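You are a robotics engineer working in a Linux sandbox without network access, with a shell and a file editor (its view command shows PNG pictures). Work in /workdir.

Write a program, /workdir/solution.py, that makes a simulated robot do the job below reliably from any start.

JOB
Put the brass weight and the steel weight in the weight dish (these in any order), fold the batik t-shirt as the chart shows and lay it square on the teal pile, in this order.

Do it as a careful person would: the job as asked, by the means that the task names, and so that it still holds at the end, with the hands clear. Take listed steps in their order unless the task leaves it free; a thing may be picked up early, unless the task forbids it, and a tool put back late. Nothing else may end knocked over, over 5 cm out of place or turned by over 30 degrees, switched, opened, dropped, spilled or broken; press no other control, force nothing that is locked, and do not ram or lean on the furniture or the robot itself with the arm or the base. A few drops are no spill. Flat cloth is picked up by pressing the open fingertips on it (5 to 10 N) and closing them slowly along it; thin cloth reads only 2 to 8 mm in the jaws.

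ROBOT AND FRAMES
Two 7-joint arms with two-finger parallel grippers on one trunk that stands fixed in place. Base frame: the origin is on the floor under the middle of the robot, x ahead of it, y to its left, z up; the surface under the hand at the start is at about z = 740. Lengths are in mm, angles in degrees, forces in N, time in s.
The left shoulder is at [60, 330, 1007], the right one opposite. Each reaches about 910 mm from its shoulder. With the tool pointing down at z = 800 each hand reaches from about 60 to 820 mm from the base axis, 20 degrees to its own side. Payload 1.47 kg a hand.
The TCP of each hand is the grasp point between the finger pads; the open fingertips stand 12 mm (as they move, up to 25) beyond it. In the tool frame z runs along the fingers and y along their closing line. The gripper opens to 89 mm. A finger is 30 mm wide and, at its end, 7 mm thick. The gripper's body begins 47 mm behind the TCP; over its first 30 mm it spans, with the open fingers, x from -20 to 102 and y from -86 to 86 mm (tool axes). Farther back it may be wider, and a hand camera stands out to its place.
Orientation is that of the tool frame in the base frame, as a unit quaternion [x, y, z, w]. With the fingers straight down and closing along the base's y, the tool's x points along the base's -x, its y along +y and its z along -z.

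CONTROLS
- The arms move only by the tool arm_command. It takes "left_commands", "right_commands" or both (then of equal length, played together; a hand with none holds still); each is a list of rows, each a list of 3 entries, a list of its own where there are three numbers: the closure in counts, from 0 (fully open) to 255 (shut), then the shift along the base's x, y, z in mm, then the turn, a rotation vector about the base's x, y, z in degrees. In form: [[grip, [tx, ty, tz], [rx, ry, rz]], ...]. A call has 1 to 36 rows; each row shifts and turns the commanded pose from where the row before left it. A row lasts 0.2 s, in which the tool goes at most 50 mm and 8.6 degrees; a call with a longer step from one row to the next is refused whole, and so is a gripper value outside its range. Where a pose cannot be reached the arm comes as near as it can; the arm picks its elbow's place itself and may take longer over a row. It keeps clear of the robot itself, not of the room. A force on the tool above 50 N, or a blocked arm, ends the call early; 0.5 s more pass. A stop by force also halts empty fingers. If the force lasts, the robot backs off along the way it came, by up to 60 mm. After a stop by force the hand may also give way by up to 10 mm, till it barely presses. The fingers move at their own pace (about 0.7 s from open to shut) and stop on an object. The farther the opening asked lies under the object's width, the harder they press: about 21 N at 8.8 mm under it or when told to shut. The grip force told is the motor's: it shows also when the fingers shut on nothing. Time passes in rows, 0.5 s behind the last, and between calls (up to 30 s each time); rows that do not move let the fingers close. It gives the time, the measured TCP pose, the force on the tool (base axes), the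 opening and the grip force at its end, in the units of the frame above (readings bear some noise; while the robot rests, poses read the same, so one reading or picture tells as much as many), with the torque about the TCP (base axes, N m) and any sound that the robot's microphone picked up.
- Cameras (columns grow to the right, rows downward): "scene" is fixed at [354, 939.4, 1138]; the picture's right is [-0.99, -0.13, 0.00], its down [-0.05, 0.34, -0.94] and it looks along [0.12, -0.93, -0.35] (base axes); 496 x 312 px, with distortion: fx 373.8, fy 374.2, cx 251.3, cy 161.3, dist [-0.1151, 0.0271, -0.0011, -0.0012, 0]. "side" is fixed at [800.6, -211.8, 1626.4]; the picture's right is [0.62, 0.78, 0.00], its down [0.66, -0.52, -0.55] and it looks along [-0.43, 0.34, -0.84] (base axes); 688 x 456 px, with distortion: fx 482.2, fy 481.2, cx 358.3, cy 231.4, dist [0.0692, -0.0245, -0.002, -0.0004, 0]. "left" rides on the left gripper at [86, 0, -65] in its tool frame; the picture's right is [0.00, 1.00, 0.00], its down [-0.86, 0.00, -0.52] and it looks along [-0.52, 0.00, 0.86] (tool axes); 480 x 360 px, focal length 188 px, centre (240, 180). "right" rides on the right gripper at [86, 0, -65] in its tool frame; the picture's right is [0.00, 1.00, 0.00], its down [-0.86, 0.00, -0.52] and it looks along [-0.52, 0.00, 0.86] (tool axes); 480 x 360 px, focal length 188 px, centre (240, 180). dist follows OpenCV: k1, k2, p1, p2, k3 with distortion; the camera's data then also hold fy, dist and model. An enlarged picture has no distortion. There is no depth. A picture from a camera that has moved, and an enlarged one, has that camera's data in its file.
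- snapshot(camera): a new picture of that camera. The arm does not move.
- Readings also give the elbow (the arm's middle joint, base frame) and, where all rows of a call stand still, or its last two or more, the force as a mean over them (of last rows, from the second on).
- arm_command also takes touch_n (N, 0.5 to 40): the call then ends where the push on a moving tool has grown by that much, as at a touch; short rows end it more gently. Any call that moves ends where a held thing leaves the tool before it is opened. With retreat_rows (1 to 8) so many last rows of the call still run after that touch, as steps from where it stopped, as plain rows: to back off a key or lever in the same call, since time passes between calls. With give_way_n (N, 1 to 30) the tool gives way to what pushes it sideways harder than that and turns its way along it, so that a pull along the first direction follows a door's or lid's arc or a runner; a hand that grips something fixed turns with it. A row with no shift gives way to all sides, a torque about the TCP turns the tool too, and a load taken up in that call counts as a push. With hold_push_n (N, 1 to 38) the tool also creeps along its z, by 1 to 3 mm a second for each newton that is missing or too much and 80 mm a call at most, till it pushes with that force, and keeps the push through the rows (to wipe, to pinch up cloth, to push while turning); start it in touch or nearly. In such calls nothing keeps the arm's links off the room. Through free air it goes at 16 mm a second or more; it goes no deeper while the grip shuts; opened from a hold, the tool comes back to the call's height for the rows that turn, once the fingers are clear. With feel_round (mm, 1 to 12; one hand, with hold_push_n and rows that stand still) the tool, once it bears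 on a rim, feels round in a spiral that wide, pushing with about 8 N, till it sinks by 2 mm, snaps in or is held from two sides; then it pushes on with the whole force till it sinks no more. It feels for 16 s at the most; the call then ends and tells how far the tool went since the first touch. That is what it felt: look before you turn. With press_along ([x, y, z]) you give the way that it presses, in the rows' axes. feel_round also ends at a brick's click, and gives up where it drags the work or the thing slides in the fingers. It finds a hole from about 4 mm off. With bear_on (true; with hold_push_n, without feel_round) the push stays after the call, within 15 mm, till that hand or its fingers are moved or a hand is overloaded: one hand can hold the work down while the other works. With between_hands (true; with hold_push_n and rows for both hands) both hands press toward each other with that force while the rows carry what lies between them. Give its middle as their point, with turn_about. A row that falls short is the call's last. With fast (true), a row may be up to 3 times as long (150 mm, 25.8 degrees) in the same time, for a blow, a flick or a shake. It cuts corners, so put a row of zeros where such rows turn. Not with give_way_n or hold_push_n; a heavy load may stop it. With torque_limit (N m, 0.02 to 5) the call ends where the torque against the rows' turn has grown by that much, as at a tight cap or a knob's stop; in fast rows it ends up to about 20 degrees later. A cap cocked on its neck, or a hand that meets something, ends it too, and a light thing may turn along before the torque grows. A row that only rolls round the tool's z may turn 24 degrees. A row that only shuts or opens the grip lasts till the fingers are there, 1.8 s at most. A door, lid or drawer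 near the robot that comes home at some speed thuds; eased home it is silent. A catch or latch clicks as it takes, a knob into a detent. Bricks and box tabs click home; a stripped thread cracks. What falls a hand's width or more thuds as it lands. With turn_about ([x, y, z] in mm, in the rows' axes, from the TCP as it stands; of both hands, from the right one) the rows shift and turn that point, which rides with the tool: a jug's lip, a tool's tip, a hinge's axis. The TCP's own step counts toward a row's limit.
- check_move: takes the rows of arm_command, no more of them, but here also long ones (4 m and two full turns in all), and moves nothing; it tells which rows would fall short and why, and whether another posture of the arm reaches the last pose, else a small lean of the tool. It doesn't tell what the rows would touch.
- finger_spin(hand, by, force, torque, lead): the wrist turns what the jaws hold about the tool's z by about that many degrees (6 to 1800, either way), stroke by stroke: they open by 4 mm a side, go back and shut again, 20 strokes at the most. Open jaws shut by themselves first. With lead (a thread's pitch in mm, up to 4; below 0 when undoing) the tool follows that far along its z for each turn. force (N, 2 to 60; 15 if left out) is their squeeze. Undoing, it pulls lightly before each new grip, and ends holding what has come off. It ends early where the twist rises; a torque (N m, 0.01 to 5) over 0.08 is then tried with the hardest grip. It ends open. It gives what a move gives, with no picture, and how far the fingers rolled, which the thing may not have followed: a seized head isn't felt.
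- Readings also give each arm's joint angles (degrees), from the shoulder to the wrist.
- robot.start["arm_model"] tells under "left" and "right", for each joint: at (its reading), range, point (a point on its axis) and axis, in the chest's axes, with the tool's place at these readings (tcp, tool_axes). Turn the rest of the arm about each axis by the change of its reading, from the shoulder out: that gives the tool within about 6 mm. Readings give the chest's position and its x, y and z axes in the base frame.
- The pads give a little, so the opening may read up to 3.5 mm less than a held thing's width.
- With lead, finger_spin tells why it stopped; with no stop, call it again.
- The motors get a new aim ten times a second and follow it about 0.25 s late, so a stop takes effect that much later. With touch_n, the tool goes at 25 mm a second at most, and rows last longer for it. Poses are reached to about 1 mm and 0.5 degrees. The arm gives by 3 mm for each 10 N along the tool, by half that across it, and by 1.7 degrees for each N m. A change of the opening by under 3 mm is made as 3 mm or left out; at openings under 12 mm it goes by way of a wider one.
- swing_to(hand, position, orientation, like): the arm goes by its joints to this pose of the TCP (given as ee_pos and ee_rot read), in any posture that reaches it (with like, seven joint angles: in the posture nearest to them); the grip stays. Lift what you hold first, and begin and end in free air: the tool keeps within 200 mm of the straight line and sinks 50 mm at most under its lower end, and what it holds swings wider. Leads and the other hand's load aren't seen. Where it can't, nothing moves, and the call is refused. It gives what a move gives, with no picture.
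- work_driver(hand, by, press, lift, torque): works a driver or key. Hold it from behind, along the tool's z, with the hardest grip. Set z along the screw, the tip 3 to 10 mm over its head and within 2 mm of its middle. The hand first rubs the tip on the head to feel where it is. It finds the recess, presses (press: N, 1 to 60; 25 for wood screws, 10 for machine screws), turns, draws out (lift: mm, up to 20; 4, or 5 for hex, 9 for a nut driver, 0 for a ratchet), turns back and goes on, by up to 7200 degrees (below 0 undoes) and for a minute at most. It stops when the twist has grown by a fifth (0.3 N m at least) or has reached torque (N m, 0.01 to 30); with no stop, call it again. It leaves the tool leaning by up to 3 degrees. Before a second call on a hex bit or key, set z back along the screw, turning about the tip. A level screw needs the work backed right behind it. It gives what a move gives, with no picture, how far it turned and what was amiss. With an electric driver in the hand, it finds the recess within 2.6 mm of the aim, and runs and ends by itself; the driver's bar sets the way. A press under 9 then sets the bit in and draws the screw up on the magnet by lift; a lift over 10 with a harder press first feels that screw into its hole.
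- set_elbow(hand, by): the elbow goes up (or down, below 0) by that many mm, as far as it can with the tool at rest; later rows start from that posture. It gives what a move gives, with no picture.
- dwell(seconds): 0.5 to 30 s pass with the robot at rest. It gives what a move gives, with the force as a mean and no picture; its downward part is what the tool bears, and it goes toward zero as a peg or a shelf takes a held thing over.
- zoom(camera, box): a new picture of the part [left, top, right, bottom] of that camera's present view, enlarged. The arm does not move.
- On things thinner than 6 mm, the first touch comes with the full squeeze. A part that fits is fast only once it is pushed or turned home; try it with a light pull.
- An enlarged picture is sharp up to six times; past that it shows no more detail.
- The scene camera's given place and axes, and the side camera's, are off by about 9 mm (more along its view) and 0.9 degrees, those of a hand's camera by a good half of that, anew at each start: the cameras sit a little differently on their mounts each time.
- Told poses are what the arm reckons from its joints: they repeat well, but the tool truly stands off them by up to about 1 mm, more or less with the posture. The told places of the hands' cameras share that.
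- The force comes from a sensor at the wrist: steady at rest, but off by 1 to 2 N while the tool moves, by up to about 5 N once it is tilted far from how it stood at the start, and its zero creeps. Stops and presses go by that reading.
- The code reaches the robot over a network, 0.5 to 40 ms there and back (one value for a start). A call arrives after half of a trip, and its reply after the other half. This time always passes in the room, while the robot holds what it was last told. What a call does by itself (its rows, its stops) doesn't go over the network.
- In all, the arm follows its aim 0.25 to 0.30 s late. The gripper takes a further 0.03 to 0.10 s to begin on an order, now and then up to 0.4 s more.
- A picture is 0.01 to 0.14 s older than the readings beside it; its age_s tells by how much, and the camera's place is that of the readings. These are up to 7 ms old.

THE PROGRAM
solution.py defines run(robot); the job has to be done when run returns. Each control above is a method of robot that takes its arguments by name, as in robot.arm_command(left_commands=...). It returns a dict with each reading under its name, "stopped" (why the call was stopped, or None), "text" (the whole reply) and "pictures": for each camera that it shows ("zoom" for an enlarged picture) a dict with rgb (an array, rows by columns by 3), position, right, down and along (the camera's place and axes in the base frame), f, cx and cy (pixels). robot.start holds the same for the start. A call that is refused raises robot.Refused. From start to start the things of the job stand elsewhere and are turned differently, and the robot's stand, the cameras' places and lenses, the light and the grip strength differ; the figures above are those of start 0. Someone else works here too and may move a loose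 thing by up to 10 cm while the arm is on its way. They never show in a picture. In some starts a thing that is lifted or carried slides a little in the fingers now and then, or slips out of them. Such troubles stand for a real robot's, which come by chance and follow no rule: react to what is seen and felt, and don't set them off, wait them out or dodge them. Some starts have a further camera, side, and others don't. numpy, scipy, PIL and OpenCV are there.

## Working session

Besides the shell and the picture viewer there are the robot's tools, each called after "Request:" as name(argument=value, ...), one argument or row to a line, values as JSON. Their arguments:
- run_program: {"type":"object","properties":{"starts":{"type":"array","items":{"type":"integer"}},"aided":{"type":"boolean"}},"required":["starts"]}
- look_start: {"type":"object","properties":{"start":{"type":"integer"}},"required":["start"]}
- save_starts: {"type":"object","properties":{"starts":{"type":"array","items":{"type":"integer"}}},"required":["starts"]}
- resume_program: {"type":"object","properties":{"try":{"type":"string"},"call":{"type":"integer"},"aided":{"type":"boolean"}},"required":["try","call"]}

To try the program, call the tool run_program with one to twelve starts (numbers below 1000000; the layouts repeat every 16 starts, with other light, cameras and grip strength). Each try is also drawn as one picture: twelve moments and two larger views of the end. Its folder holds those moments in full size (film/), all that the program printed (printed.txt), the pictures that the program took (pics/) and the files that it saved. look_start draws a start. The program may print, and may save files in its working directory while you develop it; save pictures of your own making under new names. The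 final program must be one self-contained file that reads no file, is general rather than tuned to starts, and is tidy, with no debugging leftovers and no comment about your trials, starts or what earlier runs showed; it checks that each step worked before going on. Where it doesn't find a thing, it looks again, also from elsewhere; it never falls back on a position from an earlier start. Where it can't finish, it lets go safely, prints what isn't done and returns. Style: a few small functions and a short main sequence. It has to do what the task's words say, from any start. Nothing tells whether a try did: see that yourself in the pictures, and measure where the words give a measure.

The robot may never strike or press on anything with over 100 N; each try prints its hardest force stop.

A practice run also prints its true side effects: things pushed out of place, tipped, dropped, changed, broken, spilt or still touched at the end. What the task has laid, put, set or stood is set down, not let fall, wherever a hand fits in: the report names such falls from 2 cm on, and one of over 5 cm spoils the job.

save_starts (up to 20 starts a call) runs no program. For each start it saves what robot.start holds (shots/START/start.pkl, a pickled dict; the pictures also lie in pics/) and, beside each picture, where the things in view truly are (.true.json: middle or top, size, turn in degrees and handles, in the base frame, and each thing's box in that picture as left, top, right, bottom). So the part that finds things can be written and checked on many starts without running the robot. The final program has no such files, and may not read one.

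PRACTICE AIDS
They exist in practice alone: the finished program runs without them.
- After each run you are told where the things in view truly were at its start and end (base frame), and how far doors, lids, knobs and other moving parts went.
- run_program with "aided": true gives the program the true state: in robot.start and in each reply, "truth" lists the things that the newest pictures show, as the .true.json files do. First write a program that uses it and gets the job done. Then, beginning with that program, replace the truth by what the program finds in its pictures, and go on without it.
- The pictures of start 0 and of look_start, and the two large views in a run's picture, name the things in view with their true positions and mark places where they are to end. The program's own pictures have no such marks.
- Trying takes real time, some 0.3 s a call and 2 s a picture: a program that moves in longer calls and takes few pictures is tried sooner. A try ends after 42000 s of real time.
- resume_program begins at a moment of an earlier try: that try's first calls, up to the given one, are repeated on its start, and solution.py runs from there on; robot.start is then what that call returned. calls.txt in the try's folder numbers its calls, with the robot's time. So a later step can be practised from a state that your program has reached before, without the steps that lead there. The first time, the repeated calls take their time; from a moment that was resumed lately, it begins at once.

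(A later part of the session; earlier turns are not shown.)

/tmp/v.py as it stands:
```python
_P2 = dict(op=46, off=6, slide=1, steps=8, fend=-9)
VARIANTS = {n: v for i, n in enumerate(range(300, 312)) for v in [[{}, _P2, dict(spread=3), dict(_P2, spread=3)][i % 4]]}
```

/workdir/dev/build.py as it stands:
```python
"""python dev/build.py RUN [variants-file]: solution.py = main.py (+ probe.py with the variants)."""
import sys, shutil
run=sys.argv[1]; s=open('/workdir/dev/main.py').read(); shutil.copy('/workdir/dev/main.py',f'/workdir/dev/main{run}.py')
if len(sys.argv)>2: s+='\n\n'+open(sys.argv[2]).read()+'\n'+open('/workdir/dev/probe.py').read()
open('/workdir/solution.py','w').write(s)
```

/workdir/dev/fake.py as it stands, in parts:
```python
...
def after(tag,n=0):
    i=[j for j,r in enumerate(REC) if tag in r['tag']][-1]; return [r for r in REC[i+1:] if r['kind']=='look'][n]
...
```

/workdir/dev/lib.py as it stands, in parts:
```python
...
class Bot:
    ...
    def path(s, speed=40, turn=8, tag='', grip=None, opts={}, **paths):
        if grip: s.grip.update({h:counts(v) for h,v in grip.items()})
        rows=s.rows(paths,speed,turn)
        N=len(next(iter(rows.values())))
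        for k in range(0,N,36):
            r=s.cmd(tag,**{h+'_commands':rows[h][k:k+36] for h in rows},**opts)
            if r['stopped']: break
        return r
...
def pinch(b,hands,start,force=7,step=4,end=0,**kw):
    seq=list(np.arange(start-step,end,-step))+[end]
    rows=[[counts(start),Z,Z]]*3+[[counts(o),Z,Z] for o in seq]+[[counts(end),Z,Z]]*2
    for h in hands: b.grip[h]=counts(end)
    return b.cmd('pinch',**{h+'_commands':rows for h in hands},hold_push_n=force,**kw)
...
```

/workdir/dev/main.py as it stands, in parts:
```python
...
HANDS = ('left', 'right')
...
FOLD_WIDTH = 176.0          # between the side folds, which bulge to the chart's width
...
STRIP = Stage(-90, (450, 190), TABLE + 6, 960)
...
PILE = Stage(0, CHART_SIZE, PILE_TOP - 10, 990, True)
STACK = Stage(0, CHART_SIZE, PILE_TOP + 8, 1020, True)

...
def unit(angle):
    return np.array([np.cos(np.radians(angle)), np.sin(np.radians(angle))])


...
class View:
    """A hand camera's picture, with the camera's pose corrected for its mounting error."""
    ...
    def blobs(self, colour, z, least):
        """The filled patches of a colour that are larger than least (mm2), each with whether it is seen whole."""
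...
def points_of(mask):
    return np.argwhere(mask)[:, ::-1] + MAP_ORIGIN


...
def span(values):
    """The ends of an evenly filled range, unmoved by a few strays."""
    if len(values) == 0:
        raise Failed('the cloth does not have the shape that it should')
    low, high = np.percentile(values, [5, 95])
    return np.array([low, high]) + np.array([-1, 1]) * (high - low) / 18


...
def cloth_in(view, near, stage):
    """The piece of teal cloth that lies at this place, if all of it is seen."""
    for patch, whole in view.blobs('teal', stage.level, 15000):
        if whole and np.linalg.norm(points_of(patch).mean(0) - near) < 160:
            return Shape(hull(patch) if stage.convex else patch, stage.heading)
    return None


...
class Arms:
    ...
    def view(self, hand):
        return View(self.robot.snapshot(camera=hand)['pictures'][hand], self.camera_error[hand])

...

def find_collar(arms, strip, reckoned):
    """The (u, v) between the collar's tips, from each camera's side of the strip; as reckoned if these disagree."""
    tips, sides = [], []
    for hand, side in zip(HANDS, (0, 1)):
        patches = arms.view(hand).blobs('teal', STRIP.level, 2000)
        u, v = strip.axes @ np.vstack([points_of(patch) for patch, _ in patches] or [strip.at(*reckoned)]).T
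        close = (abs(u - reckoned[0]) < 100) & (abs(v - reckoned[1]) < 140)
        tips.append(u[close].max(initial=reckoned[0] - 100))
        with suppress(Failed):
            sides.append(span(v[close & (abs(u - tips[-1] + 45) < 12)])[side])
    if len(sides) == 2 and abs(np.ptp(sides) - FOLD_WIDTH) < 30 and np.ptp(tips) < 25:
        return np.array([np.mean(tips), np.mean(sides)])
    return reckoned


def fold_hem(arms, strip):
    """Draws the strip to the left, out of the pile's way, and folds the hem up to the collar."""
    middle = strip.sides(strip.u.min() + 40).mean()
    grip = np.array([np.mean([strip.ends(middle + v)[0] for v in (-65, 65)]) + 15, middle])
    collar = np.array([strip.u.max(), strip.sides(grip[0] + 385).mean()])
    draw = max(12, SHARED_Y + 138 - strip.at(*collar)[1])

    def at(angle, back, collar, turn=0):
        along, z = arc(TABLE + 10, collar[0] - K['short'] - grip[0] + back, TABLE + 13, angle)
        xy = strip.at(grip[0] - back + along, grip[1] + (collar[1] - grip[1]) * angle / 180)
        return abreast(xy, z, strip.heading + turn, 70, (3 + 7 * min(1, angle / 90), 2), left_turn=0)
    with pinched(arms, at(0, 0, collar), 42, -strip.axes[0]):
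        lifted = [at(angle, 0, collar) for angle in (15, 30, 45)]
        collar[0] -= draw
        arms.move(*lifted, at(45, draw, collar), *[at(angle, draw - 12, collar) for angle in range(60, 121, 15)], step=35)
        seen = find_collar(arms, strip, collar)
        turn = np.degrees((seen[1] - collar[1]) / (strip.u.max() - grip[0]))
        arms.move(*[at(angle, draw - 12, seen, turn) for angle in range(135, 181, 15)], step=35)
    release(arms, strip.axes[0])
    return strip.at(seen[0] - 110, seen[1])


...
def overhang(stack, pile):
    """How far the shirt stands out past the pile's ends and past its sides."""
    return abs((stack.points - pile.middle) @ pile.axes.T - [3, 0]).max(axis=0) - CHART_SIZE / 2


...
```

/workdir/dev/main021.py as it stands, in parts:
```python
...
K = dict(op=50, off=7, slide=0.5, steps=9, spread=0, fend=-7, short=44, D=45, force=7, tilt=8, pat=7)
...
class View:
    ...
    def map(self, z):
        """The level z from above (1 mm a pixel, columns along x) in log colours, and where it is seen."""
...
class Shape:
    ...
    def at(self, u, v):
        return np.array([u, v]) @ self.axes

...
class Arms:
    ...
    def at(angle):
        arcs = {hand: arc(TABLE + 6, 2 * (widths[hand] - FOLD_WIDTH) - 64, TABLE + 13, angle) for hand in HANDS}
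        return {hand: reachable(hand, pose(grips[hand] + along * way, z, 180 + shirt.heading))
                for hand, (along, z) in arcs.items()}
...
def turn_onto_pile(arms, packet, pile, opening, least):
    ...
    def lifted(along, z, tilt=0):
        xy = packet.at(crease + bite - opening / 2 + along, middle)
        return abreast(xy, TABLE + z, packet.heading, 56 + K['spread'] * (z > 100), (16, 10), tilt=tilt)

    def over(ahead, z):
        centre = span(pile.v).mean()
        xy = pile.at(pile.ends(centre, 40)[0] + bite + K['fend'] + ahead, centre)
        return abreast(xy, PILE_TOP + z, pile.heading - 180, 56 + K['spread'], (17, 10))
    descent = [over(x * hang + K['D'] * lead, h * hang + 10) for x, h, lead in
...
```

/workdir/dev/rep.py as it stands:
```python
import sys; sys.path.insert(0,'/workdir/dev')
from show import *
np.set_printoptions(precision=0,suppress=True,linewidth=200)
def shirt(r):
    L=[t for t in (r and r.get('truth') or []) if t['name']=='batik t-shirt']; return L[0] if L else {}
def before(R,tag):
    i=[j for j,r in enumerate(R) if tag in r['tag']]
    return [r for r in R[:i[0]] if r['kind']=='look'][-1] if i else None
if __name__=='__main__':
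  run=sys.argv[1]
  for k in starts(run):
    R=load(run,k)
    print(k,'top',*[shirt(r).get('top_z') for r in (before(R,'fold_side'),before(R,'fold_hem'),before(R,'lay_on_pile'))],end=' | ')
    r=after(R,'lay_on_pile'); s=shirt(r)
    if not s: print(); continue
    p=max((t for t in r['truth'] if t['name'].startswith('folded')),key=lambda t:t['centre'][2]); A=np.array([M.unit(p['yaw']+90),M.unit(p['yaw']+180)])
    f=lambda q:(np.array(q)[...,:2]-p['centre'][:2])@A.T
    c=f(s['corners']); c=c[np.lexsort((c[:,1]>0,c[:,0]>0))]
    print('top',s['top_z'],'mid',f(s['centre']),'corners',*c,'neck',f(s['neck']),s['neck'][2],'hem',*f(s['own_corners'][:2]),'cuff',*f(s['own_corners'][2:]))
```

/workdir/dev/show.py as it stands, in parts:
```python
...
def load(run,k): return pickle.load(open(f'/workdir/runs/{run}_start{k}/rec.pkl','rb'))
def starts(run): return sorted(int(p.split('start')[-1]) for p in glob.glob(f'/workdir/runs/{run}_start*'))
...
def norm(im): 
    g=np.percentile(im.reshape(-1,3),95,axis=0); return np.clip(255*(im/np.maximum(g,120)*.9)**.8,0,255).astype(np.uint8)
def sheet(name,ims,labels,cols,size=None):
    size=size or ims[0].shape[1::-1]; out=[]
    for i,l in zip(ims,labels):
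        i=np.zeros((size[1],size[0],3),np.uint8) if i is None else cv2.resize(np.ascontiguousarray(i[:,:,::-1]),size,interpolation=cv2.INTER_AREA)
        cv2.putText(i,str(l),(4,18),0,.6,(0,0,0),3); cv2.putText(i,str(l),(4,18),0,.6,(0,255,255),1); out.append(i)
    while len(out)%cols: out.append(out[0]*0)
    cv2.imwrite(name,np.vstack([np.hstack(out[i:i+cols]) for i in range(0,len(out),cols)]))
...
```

View /tmp/c.png

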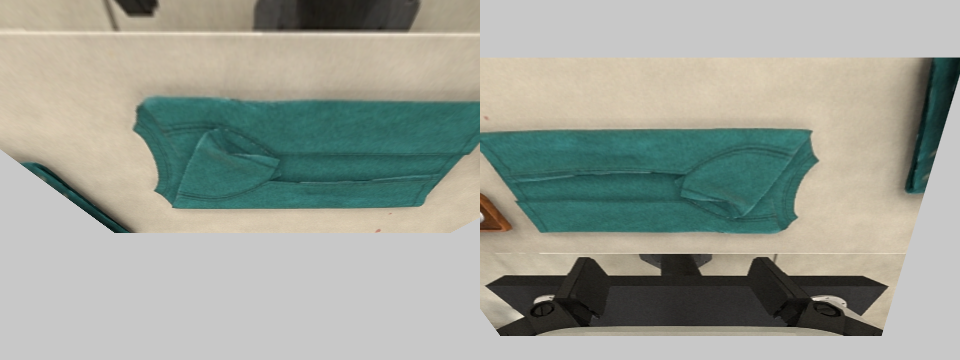

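```bash
cd /workdir; python - <<'E'
s=open('dev/main.py').read()
a=s.index("def find_collar"); b=s.index("def fold_hem")
s=s[:a]+'''def find_collar(arms, strip, reckoned):
    """The (u, v) between the collar's tips, from each camera's side of the strip; as reckoned if these disagree."""
    tips, sides = [], []
    for side, hand in enumerate(HANDS):
        for patch, _ in arms.view(hand).blobs('teal', STRIP.level, 2000):
            u, v = strip.axes @ points_of(patch).T
            if (np.hypot(u - reckoned[0] + 50, v - reckoned[1]) < 20).any():
                tips.append(u.max())
                sides.append(span(v[abs(u - u.max() + 45) < 12])[side])
    if len(sides) == 2 and abs(sides[1] - sides[0] - FOLD_WIDTH) < 30 and np.ptp(tips) < 25:
        return np.array([np.mean(tips), np.mean(sides)])
    return reckoned


'''+s[b:]
s=s.replace("PILE_TOP + 8, 1020, True)","PILE_TOP + 15, 1020, True)")
open('dev/main.py','w').write(s)
E
python dev/build.py 021 /tmp/v.py; python dev/fake.py; grep -E '^(collar|FAILED|Not|Trace)' /tmp/fake_start300/log.txt
python dev/fake.py 1 2 3 4; grep -E '^(collar|FAILED|Not|Trace|cloth)' /tmp/fake_start300/log.txt | cut -c1-100
cat > /tmp/an3.py <<'E'
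import sys,re; sys.path.insert(0,'/workdir/dev')
from rep import *
for k in (74,75,78,85,88,95,102):
    R=load('020',k); i=[j for j,r in enumerate(R) if 'lay_on_pile' in r['tag']][0]; L=[r for r in R[:i] if r['kind']=='look']
    V=lambda r:M.View(r['pic'],r['err']); r=after(R,'lay_on_pile'); p=max((t for t in r['truth'] if t['name'].startswith('folded')),key=lambda t:t['centre'][2])
    pile=M.cloth_in(V(L[-2]),p['centre'][:2],M.PILE); st=M.cloth_in(V(r),pile.middle,M.STACK)
    q=(st.points-p['centre'][:2])@np.array([M.unit(p['yaw']+90),M.unit(p['yaw']+180)]).T
    print(k,'pile err',pile.axes@(pile.middle-p['centre'][:2]),pile.heading-p['yaw']-90,'over',M.overhang(st,pile),'outline',q.min(0),q.max(0),'red',sum(p.sum() for p,_ in V(r).blobs('red',M.STACK.level+15,150)))
E
python /tmp/an3.py
```

```text
collar [143.9 433.3] [ -7.8 -12.2]
cloth 0 (450, 505) -> 0.0 [538.  20.] [448. 516.]
FAILED turn_face_down/pinched the fingers hold too few layers
cloth -90 (450, 342) -> -90.0 [537.5  20. ] [514. 446.]
cloth 0 (450, 505) -> 0.0 [538.  20.] [448. 516.]
cloth -90 (450, 342) -> -90.0 [474.  23.] [447. 346.]
FAILED fold_side/pinched the fingers hold too few layers
cloth -90 (450, 190) -> -90.0 [474.  23.] [445. 345.]
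cloth -90 (450, 342) -> -90.0 [474.  23.] [447. 346.]
cloth -90 (450, 190) -> -89.75 [434.6  23.4] [446.9 187.4]
FAILED fold_hem/pinched the fingers hold too few layers
cloth -90 (225, 192) -> -89.75 [434.5  23.1] [441.9 184.4]
cloth -90 (450, 190) -> -89.75 [434.6  23.4] [446.9 187.4]
collar [143.9 433.3] [ -7.8 -12.2]
cloth -90 (225, 192) -> -90.75 [430.3 -24.2] [229.5 190.9]
cloth 0 [220 180] -> 22.5 [ 547.6 -401.4] [220.7 182.6]
cloth 0 [220 180] -> 22.5 [ 547.6 -401.4] [220.7 182.6]
cloth 0 [220 180] -> 3.5 [ 502.9 -276.9] [220.3 182.1]
cloth -90 (225, 192) -> -90.75 [430.3 -24.2] [229.5 190.9]
FAILED lay_on_pile/turn_onto_pile/pinched the fingers hold too few layers
cloth -90 (225, 192) -> -90.75 [430.3 -24.2] [229.5 190.9]
cloth 0 [220 180] -> 1.75 [ 496.9 -272.9] [224.9 191.3]
cloth 0 [220 180] -> 1.75 [ 496.9 -272.9] [224.9 191.3]
cloth 0 [220 180] -> 1.75 [ 496.9 -272.9] [224.9 191.3]
cloth 0 [220 180] -> 22.5 [ 547.1 -401.5] [204.1 168.8]
74 pile err [-3. -0.] 0.5 over [16. 16.] outline [-108.  -98.] [126. 106.] red 3422
75 pile err [-3.  1.] 1.0 over [18. 11.] outline [-111.  -99.] [129. 101.] red 3286
78 pile err [-2.  0.] 1.25 over [ 6. 13.] outline [-114.  -94.] [113. 105.] red 3490
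85 pile err [-3. -0.] 0.5 over [14. 16.] outline [-123.  -97.] [108. 106.] red 3053
88 pile err [-2.  0.] 0.5 over [ 8. 14.] outline [-118.  -97.] [110. 105.] red 3113
95 pile err [-2.  1.] 1.5 over [11.  9.] outline [-119.  -90.] [106. 102.] red 3232
102 pile err [-2.  1.] 0.5 over [ 9. 13.] outline [-111.  -97.] [121. 104.] red 3134
```

```bash
cd /workdir; cat > /tmp/s1.py <<'E'
import sys; sys.path.insert(0,'/workdir/dev')
from show import *
ims=[];lab=[]
for k in (74,95,102):
    R=load('020',k)
    for t in ('over','half','release','done'):
        L=[r for r in R if r['kind']=='scene' and r['tag'].endswith(t) and ('lay_on' in r['tag'] or t=='done')]
        ims.append(norm(L[0]['pic']['rgb'])); lab.append(f'{k} {t}')
        s=[x for x in L[0].get('truth') or [] if x['name']=='batik t-shirt']
        if s: print(k,t,'hem',s[0]['own_corners'][:2],'cuffs',s[0]['own_corners'][2:],'neck',s[0]['neck'])
sheet('/tmp/c.png',ims,lab,4,(440,308))
E
python /tmp/s1.py
```

```text
74 over hem [[604.0, -192.0, 756.0], [617.0, -319.0, 766.0]] cuffs [[614.0, -221.0, 822.0], [647.0, -312.0, 812.0]] neck [620.0, -272.0, 742.0]
74 half hem [[560.0, -180.0, 757.0], [580.0, -323.0, 779.0]] cuffs [[517.0, -224.0, 788.0], [549.0, -317.0, 797.0]] neck [594.0, -275.0, 745.0]
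74 release hem [[542.0, -177.0, 780.0], [546.0, -330.0, 787.0]] cuffs [[486.0, -226.0, 787.0], [510.0, -321.0, 795.0]] neck [577.0, -276.0, 776.0]
74 done hem [[542.0, -177.0, 780.0], [546.0, -330.0, 787.0]] cuffs [[487.0, -226.0, 787.0], [510.0, -320.0, 795.0]] neck [576.0, -276.0, 775.0]
95 over hem [[657.0, -242.0, 743.0], [674.0, -299.0, 763.0]] cuffs [[656.0, -215.0, 846.0], [694.0, -317.0, 852.0]] neck [684.0, -261.0, 753.0]
95 half hem [[641.0, -229.0, 777.0], [632.0, -301.0, 785.0]] cuffs [[547.0, -216.0, 800.0], [566.0, -321.0, 810.0]] neck [642.0, -258.0, 778.0]
95 release hem [[608.0, -228.0, 794.0], [597.0, -309.0, 790.0]] cuffs [[509.0, -220.0, 790.0], [518.0, -325.0, 802.0]] neck [604.0, -261.0, 793.0]
95 done hem [[608.0, -228.0, 795.0], [597.0, -309.0, 789.0]] cuffs [[506.0, -221.0, 790.0], [508.0, -327.0, 802.0]] neck [595.0, -262.0, 793.0]
102 over hem [[624.0, -218.0, 757.0], [639.0, -328.0, 764.0]] cuffs [[659.0, -230.0, 820.0], [661.0, -327.0, 818.0]] neck [661.0, -274.0, 748.0]
102 half hem [[608.0, -200.0, 763.0], [610.0, -329.0, 774.0]] cuffs [[556.0, -230.0, 793.0], [574.0, -325.0, 797.0]] neck [622.0, -271.0, 752.0]
102 release hem [[575.0, -192.0, 791.0], [578.0, -331.0, 792.0]] cuffs [[519.0, -230.0, 789.0], [533.0, -325.0, 796.0]] neck [592.0, -272.0, 783.0]
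102 done hem [[575.0, -193.0, 790.0], [578.0, -331.0, 792.0]] cuffs [[519.0, -230.0, 789.0], [532.0, -325.0, 795.0]] neck [592.0, -274.0, 783.0]
```

View /tmp/c.png

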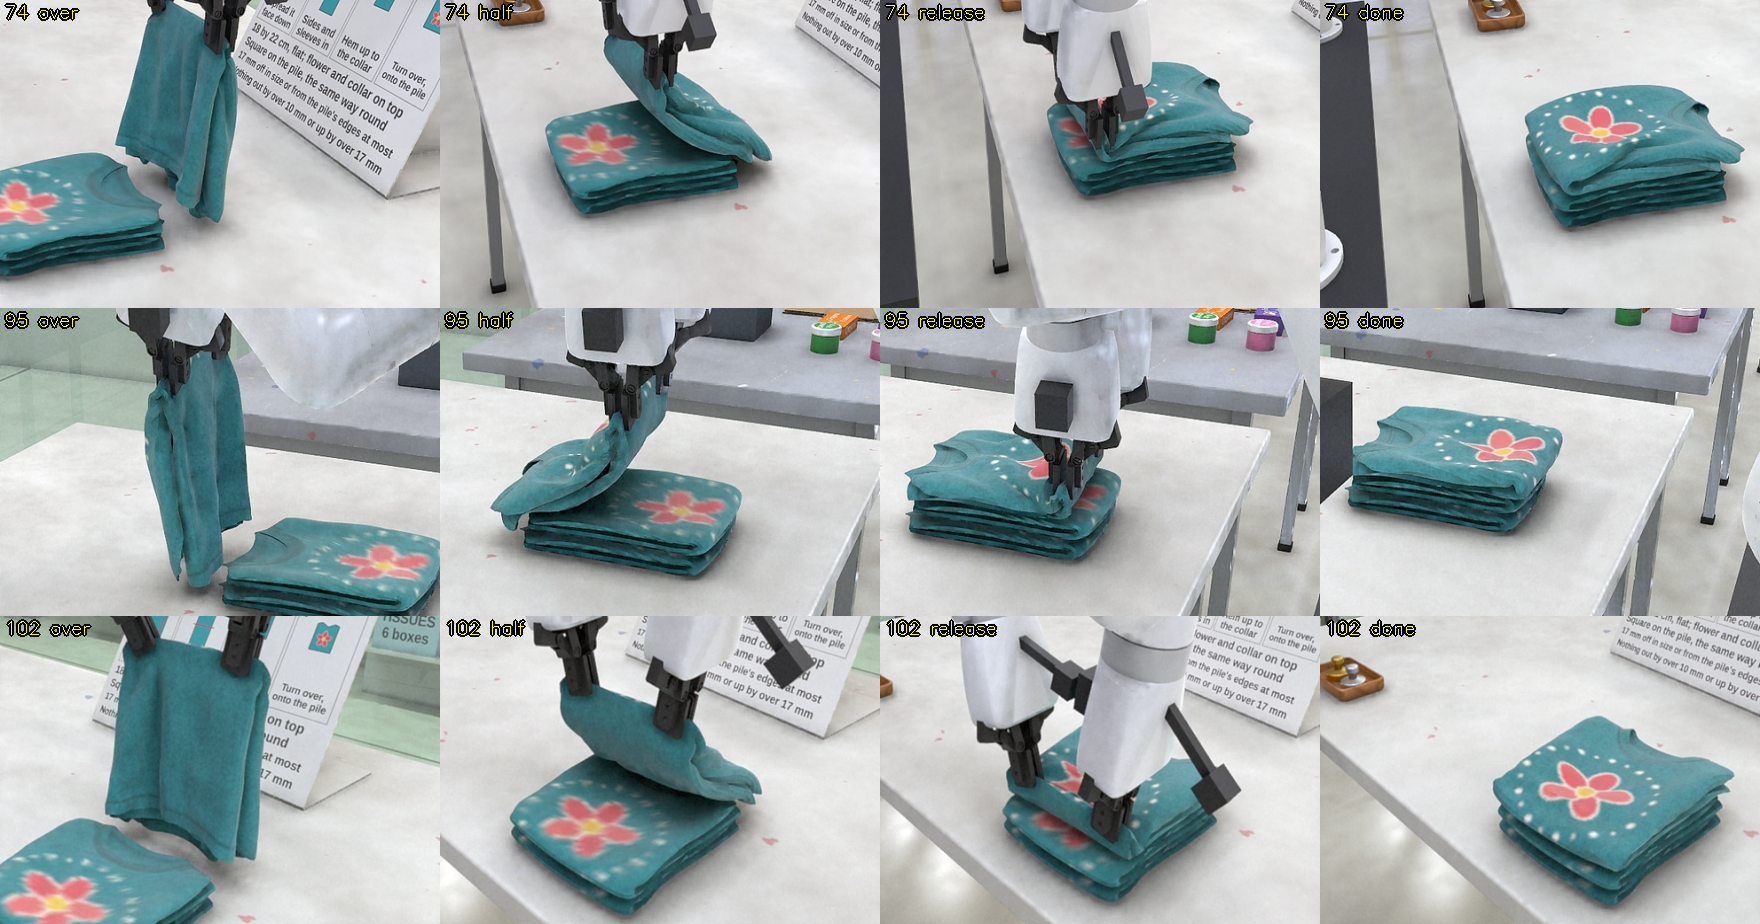

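```bash
cd /workdir; cat > dev/flaps.py <<'E'
"""hem flap corners (left,right; pile frame v) in the packet, in the air and at the end; outline on the pile."""
import sys,re; sys.path.insert(0,'/workdir/dev')
from rep import *
V=lambda r:M.View(r['pic'],r['err'])
def line(run,k):
    R=load(run,k); log=open(f'/workdir/runs/{run}_start{k}/log.txt').read()
    I=[j for j,r in enumerate(R) if 'lay_on_pile' in r['tag'] and r['kind']!='look']
    if not I: return print(k,'no lay')
    pre=[r for r in R[:I[0]] if r['kind']=='look'][-1]; b=shirt(pre); post=[r for r in R[I[-1]:] if r['kind']=='look']
    if not post: return print(k,'no end')
    r=post[0]; s=shirt(r); P=[t for t in r['truth'] if t['name'].startswith('folded')]
    if not s or not P: return print(k,'lost')
    p=max(P,key=lambda t:t['centre'][2]); A=np.array([M.unit(p['yaw']+90),M.unit(p['yaw']+180)]); f=lambda q:(np.array(q)[...,:2]-p['centre'][:2])@A.T
    pk=M.cloth_in(V(pre),b['centre'][:2],M.PACKET); mid=span_mid=pk.sides(pk.u.min()+50,25).mean()
    h=mid-np.array(b['own_corners'])[:2,:2]@pk.axes[1]; nk=mid-np.array(b['neck'][:2])@pk.axes[1]; du=(np.mean(b['own_corners'][:2],0)-b['neck'])[:2]@pk.axes[0]
    air=[np.array(shirt(x)['own_corners'])[:2] for x in R[I[0]:I[-1]+1] if x['kind']=='scene' and shirt(x) and not x['tag'].endswith(('release','done'))]
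    st=M.cloth_in(V(r),p['centre'][:2],M.STACK); q=f(st.points) if st else np.zeros((1,2))
    pin=re.findall(r'lay_on_pile/[a-z_/]*pinch(?:ed)?\].* o=(\d\.\d) .* o=(\d\.\d)\b',log)
    c=f(s['corners']); c=c[np.lexsort((c[:,1]>0,c[:,0]>0))]
    print(k,'packet',h,'neck v %.0f hem-neck %.0f'%(nk,du),'pinch',*['/'.join(x) for x in pin],'| air gap',*[round(np.linalg.norm(a[0]-a[1])) for a in air],'| hem',*f(s['own_corners'][:2]),'neck',f(s['neck']),'near',*c[:2],'| outline',q.min(0),q.max(0),np.ptp(q,axis=0),'top',s['top_z'])
if __name__=='__main__':
    for k in (map(int,sys.argv[2:]) if sys.argv[2:] else starts(sys.argv[1])): line(sys.argv[1],k)
E
python dev/flaps.py 020 74 75 78 85 88 95 102; python dev/flaps.py 016 2>&1 | cut -c1-210; python dev/flaps.py 018 69 71 72 84 92 208 2>&1 | cut -c1-210
```

```text
74 packet [ 23. -28.] neck v 2 hem-neck -3 pinch 5.9/8.1 | air gap 128 146 | hem [92. 95.] [ 88. -58.] neck [121.  -5.] near [-103.  -89.] [-103.   85.] | outline [-108.  -98.] [126. 106.] [234. 204.] top 818.0
75 packet [ 18. -38.] neck v 8 hem-neck -2 pinch 8.2/8.9 | air gap 84 102 | hem [92. 50.] [ 88. -58.] neck [120.  17.] near [-98. -90.] [-103.   89.] | outline [-111.  -99.] [129. 101.] [240. 199.] top 814.0
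78 packet [ 31. -31.] neck v 3 hem-neck 16 pinch 8.0/8.7 | air gap 109 120 | hem [103.  78.] [ 94. -51.] neck [100.   9.] near [-109.  -87.] [-103.   92.] | outline [-114.  -94.] [113. 105.] [227. 199.] top 813.0
85 packet [ 29. -51.] neck v 3 hem-neck 48 pinch 8.3/9.0 | air gap 118 122 | hem [107.  63.] [108. -68.] neck [73. -7.] near [-116.  -95.] [-117.   87.] | outline [-123.  -97.] [108. 106.] [231. 203.] top 815.0
88 packet [ 21. -31.] neck v -1 hem-neck 45 pinch 8.3/7.7 | air gap 116 115 | hem [105.  63.] [108. -59.] neck [91.  8.] near [-104.  -90.] [-112.   86.] | outline [-118.  -97.] [110. 105.] [228. 202.] top 813.0
95 packet [ 22. -27.] neck v 6 hem-neck 25 pinch 7.6/8.4 | air gap 63 73 | hem [105.  46.] [ 91. -34.] neck [91. 13.] near [-112.  -86.] [-114.   87.] | outline [-119.  -90.] [106. 102.] [225. 191.] top 811.0
102 packet [ 33. -42.] neck v 6 hem-neck 12 pinch 7.8/7.0 | air gap 111 129 | hem [96. 83.] [ 94. -55.] neck [110.   1.] near [-105.  -86.] [-105.   85.] | outline [-111.  -97.] [121. 104.] [232. 201.] top 815.0
56 packet [ 28. -32.] neck v 0 hem-neck 33 pinch 6.8/8.2 | air gap 124 109 | hem [108.  55.] [102. -70.] neck [105.  -5.] near [-105.  -89.] [-102.   83.] | outline [-111. -105.] [117. 103.] [228. 208.] top 814
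59 packet [ 12. -44.] neck v 6 hem-neck 28 pinch 7.6/6.5 | air gap 137 138 | hem [103.  40.] [  95. -103.] neck [100.  22.] near [-105.  -81.] [-109.   80.] | outline [-111. -111.] [114. 103.] [226. 214.] top 8
62 packet [ 22. -41.] neck v 1 hem-neck 40 pinch 2.3/7.6 | air gap 170 170 | hem [82. 94.] [102. -73.] neck [109. -26.] near [-107.  -89.] [-86.  94.] | outline [-109. -113.] [123. 126.] [232. 238.] top 818.0
65 packet [ 24. -25.] neck v -4 hem-neck 29 pinch 5.2/7.6 | air gap 104 99 | hem [96. 58.] [ 95. -52.] neck [99.  4.] near [-104.  -82.] [-101.   80.] | outline [-108.  -99.] [110. 100.] [218. 199.] top 820.0
66 packet [ 26. -40.] neck v 4 hem-neck 24 pinch 3.5/5.3 | air gap 203 199 | hem [ 81. 103.] [  94. -117.] neck [122.  -4.] near [-81. -92.] [-84.  82.] | outline [-105. -116.] [122. 118.] [226. 234.] top 818.0
67 packet [ 25. -37.] neck v 4 hem-neck 35 pinch 6.1/7.2 | air gap 135 139 | hem [107.  96.] [107. -51.] neck [103.  -2.] near [-102.  -91.] [-105.   82.] | outline [-108. -101.] [118. 105.] [227. 206.] top 813
68 packet [ 23. -30.] neck v 10 hem-neck 24 pinch 3.9/9.4 | air gap 145 151 | hem [78. 98.] [ 87. -51.] neck [97. -9.] near [-111.  -85.] [-101.   89.] | outline [-117. -105.] [109. 113.] [225. 218.] top 819.0
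70 packet [ 33. -60.] neck v 7 hem-neck 37 pinch 6.3/7.0 | air gap 129 140 | hem [104.  64.] [ 96. -86.] neck [96.  8.] near [-103.  -86.] [-109.   91.] | outline [-114. -100.] [111. 107.] [225. 207.] top 816.0
76 no lay
77 packet [ 19. -39.] neck v 5 hem-neck 40 pinch 5.3/9.2 | air gap 105 105 | hem [105.  44.] [ 91. -64.] neck [101. -17.] near [-115.  -85.] [-100.   88.] | outline [-116. -106.] [117.  97.] [233. 204.] top 817
79 packet [ 28. -32.] neck v 4 hem-neck 34 pinch 7.2/7.9 | air gap 174 174 | hem [97. 94.] [110. -93.] neck [105. -10.] near [-99. -92.] [-97.  81.] | outline [-106. -121.] [115. 101.] [221. 222.] top 821.0
192 packet [ 39. -31.] neck v 1 hem-neck 33 pinch 6.1/8.0 | air gap 123 132 | hem [110.  86.] [ 95. -54.] neck [101. -15.] near [-110.  -88.] [-99.  86.] | outline [-113. -105.] [111. 107.] [224. 212.] top 818.
69 packet [ 12. -34.] neck v -1 hem-neck 33 pinch 6.7/4.4 6.3/4.1 3.0/3.7 3.0/3.3 3.0/1.9 | air gap 145 144 | hem [ 92. 108.] [ 66. -45.] neck [124.  37.] near [-72. -73.] [-89.  75.] | outline [-104. -101.] [1
71 packet [ 32. -31.] neck v -8 hem-neck 33 pinch 2.8/8.4 2.4/8.0 6.3/8.0 | air gap 127 123 | hem [100.  84.] [104. -56.] neck [105. -16.] near [-107.  -91.] [-107.   81.] | outline [-111. -102.] [113. 103.] [2
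72 no end
84 packet [  9. -26.] neck v -0 hem-neck 26 pinch 3.6/6.8 3.6/3.6 2.0/2.3 2.0/2.3 2.0/4.0 | air gap 212 228 | hem [126. 113.] [  98. -119.] neck [129. -35.] near [-85. -84.] [-75.  71.] | outline [-105. -116.] 
92 packet [ 15. -31.] neck v -8 hem-neck 14 pinch 3.6/7.7 3.6/7.1 4.1/6.5 3.6/6.5 6.8/8.0 | air gap 125 131 | hem [66. 79.] [ 60. -71.] neck [123.   5.] near [-104.  -81.] [-114.   74.] | outline [-120. -101.] 
208 packet [ 17. -21.] neck v -7 hem-neck 28 pinch 2.2/4.4 2.2/4.1 1.9/4.8 1.9/4.4 1.9/5.5 | air gap 169 178 | hem [123.  97.] [102. -93.] neck [121. -33.] near [-98. -84.] [-68.  83.] | outline [-104. -113.] [
```

```bash
cd /workdir; python - <<'E'
s=open('dev/main.py').read()
def rep(a,b):
    global s
    assert s.count(a)==1,(s.count(a),a); s=s.replace(a,b)
rep("xy = packet.at(crease + bite - opening / 2 + along, middle)","xy = packet.at(crease + bite - opening / 2 + along, middle + K['offset'])")
rep("56 + K['spread'] * (z > 100), (16, 10), tilt=tilt)","K['gap'] + K['spread'] * (z > 100), K['leans'], tilt=tilt)")
rep("+ bite + K['fend'] + ahead, centre)","+ bite + K['fend'] + ahead, centre - K['offset'])")
rep("56 + K['spread'], (17, 10))","K['gap'] + K['spread'], np.add(K['leans'], (1, 0)))")
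rep("pat=7)","pat=9, gap=56, leans=(16, 10), offset=0)")
open('dev/main.py','w').write(s)
E
cat > /tmp/v.py <<'E'
_N = dict(gap=50, leans=(20, 14)); _DEEP = dict(op=60, slide=.6, steps=11)
VARIANTS = {n: [{}, dict(spread=3), _DEEP, _N, dict(offset=8), dict(_N, **_DEEP, spread=2)][i % 6] for i, n in enumerate(range(300, 312))}
E
python dev/build.py 021 /tmp/v.py; python dev/fake.py; grep -E '^(collar|FAILED|Not|Trace|overhang)' /tmp/fake_start300/log.txt; tail -1 /tmp/fake_start300/log.txt
```

```text
collar [143.9 433.3] [ -7.8 -12.2]
overhang [11.2  9.2]
overhang [11.2  9.2]
cloth 0 [220 180] -> 22.5 [ 547.1 -401.5] [204.1 168.8]
```

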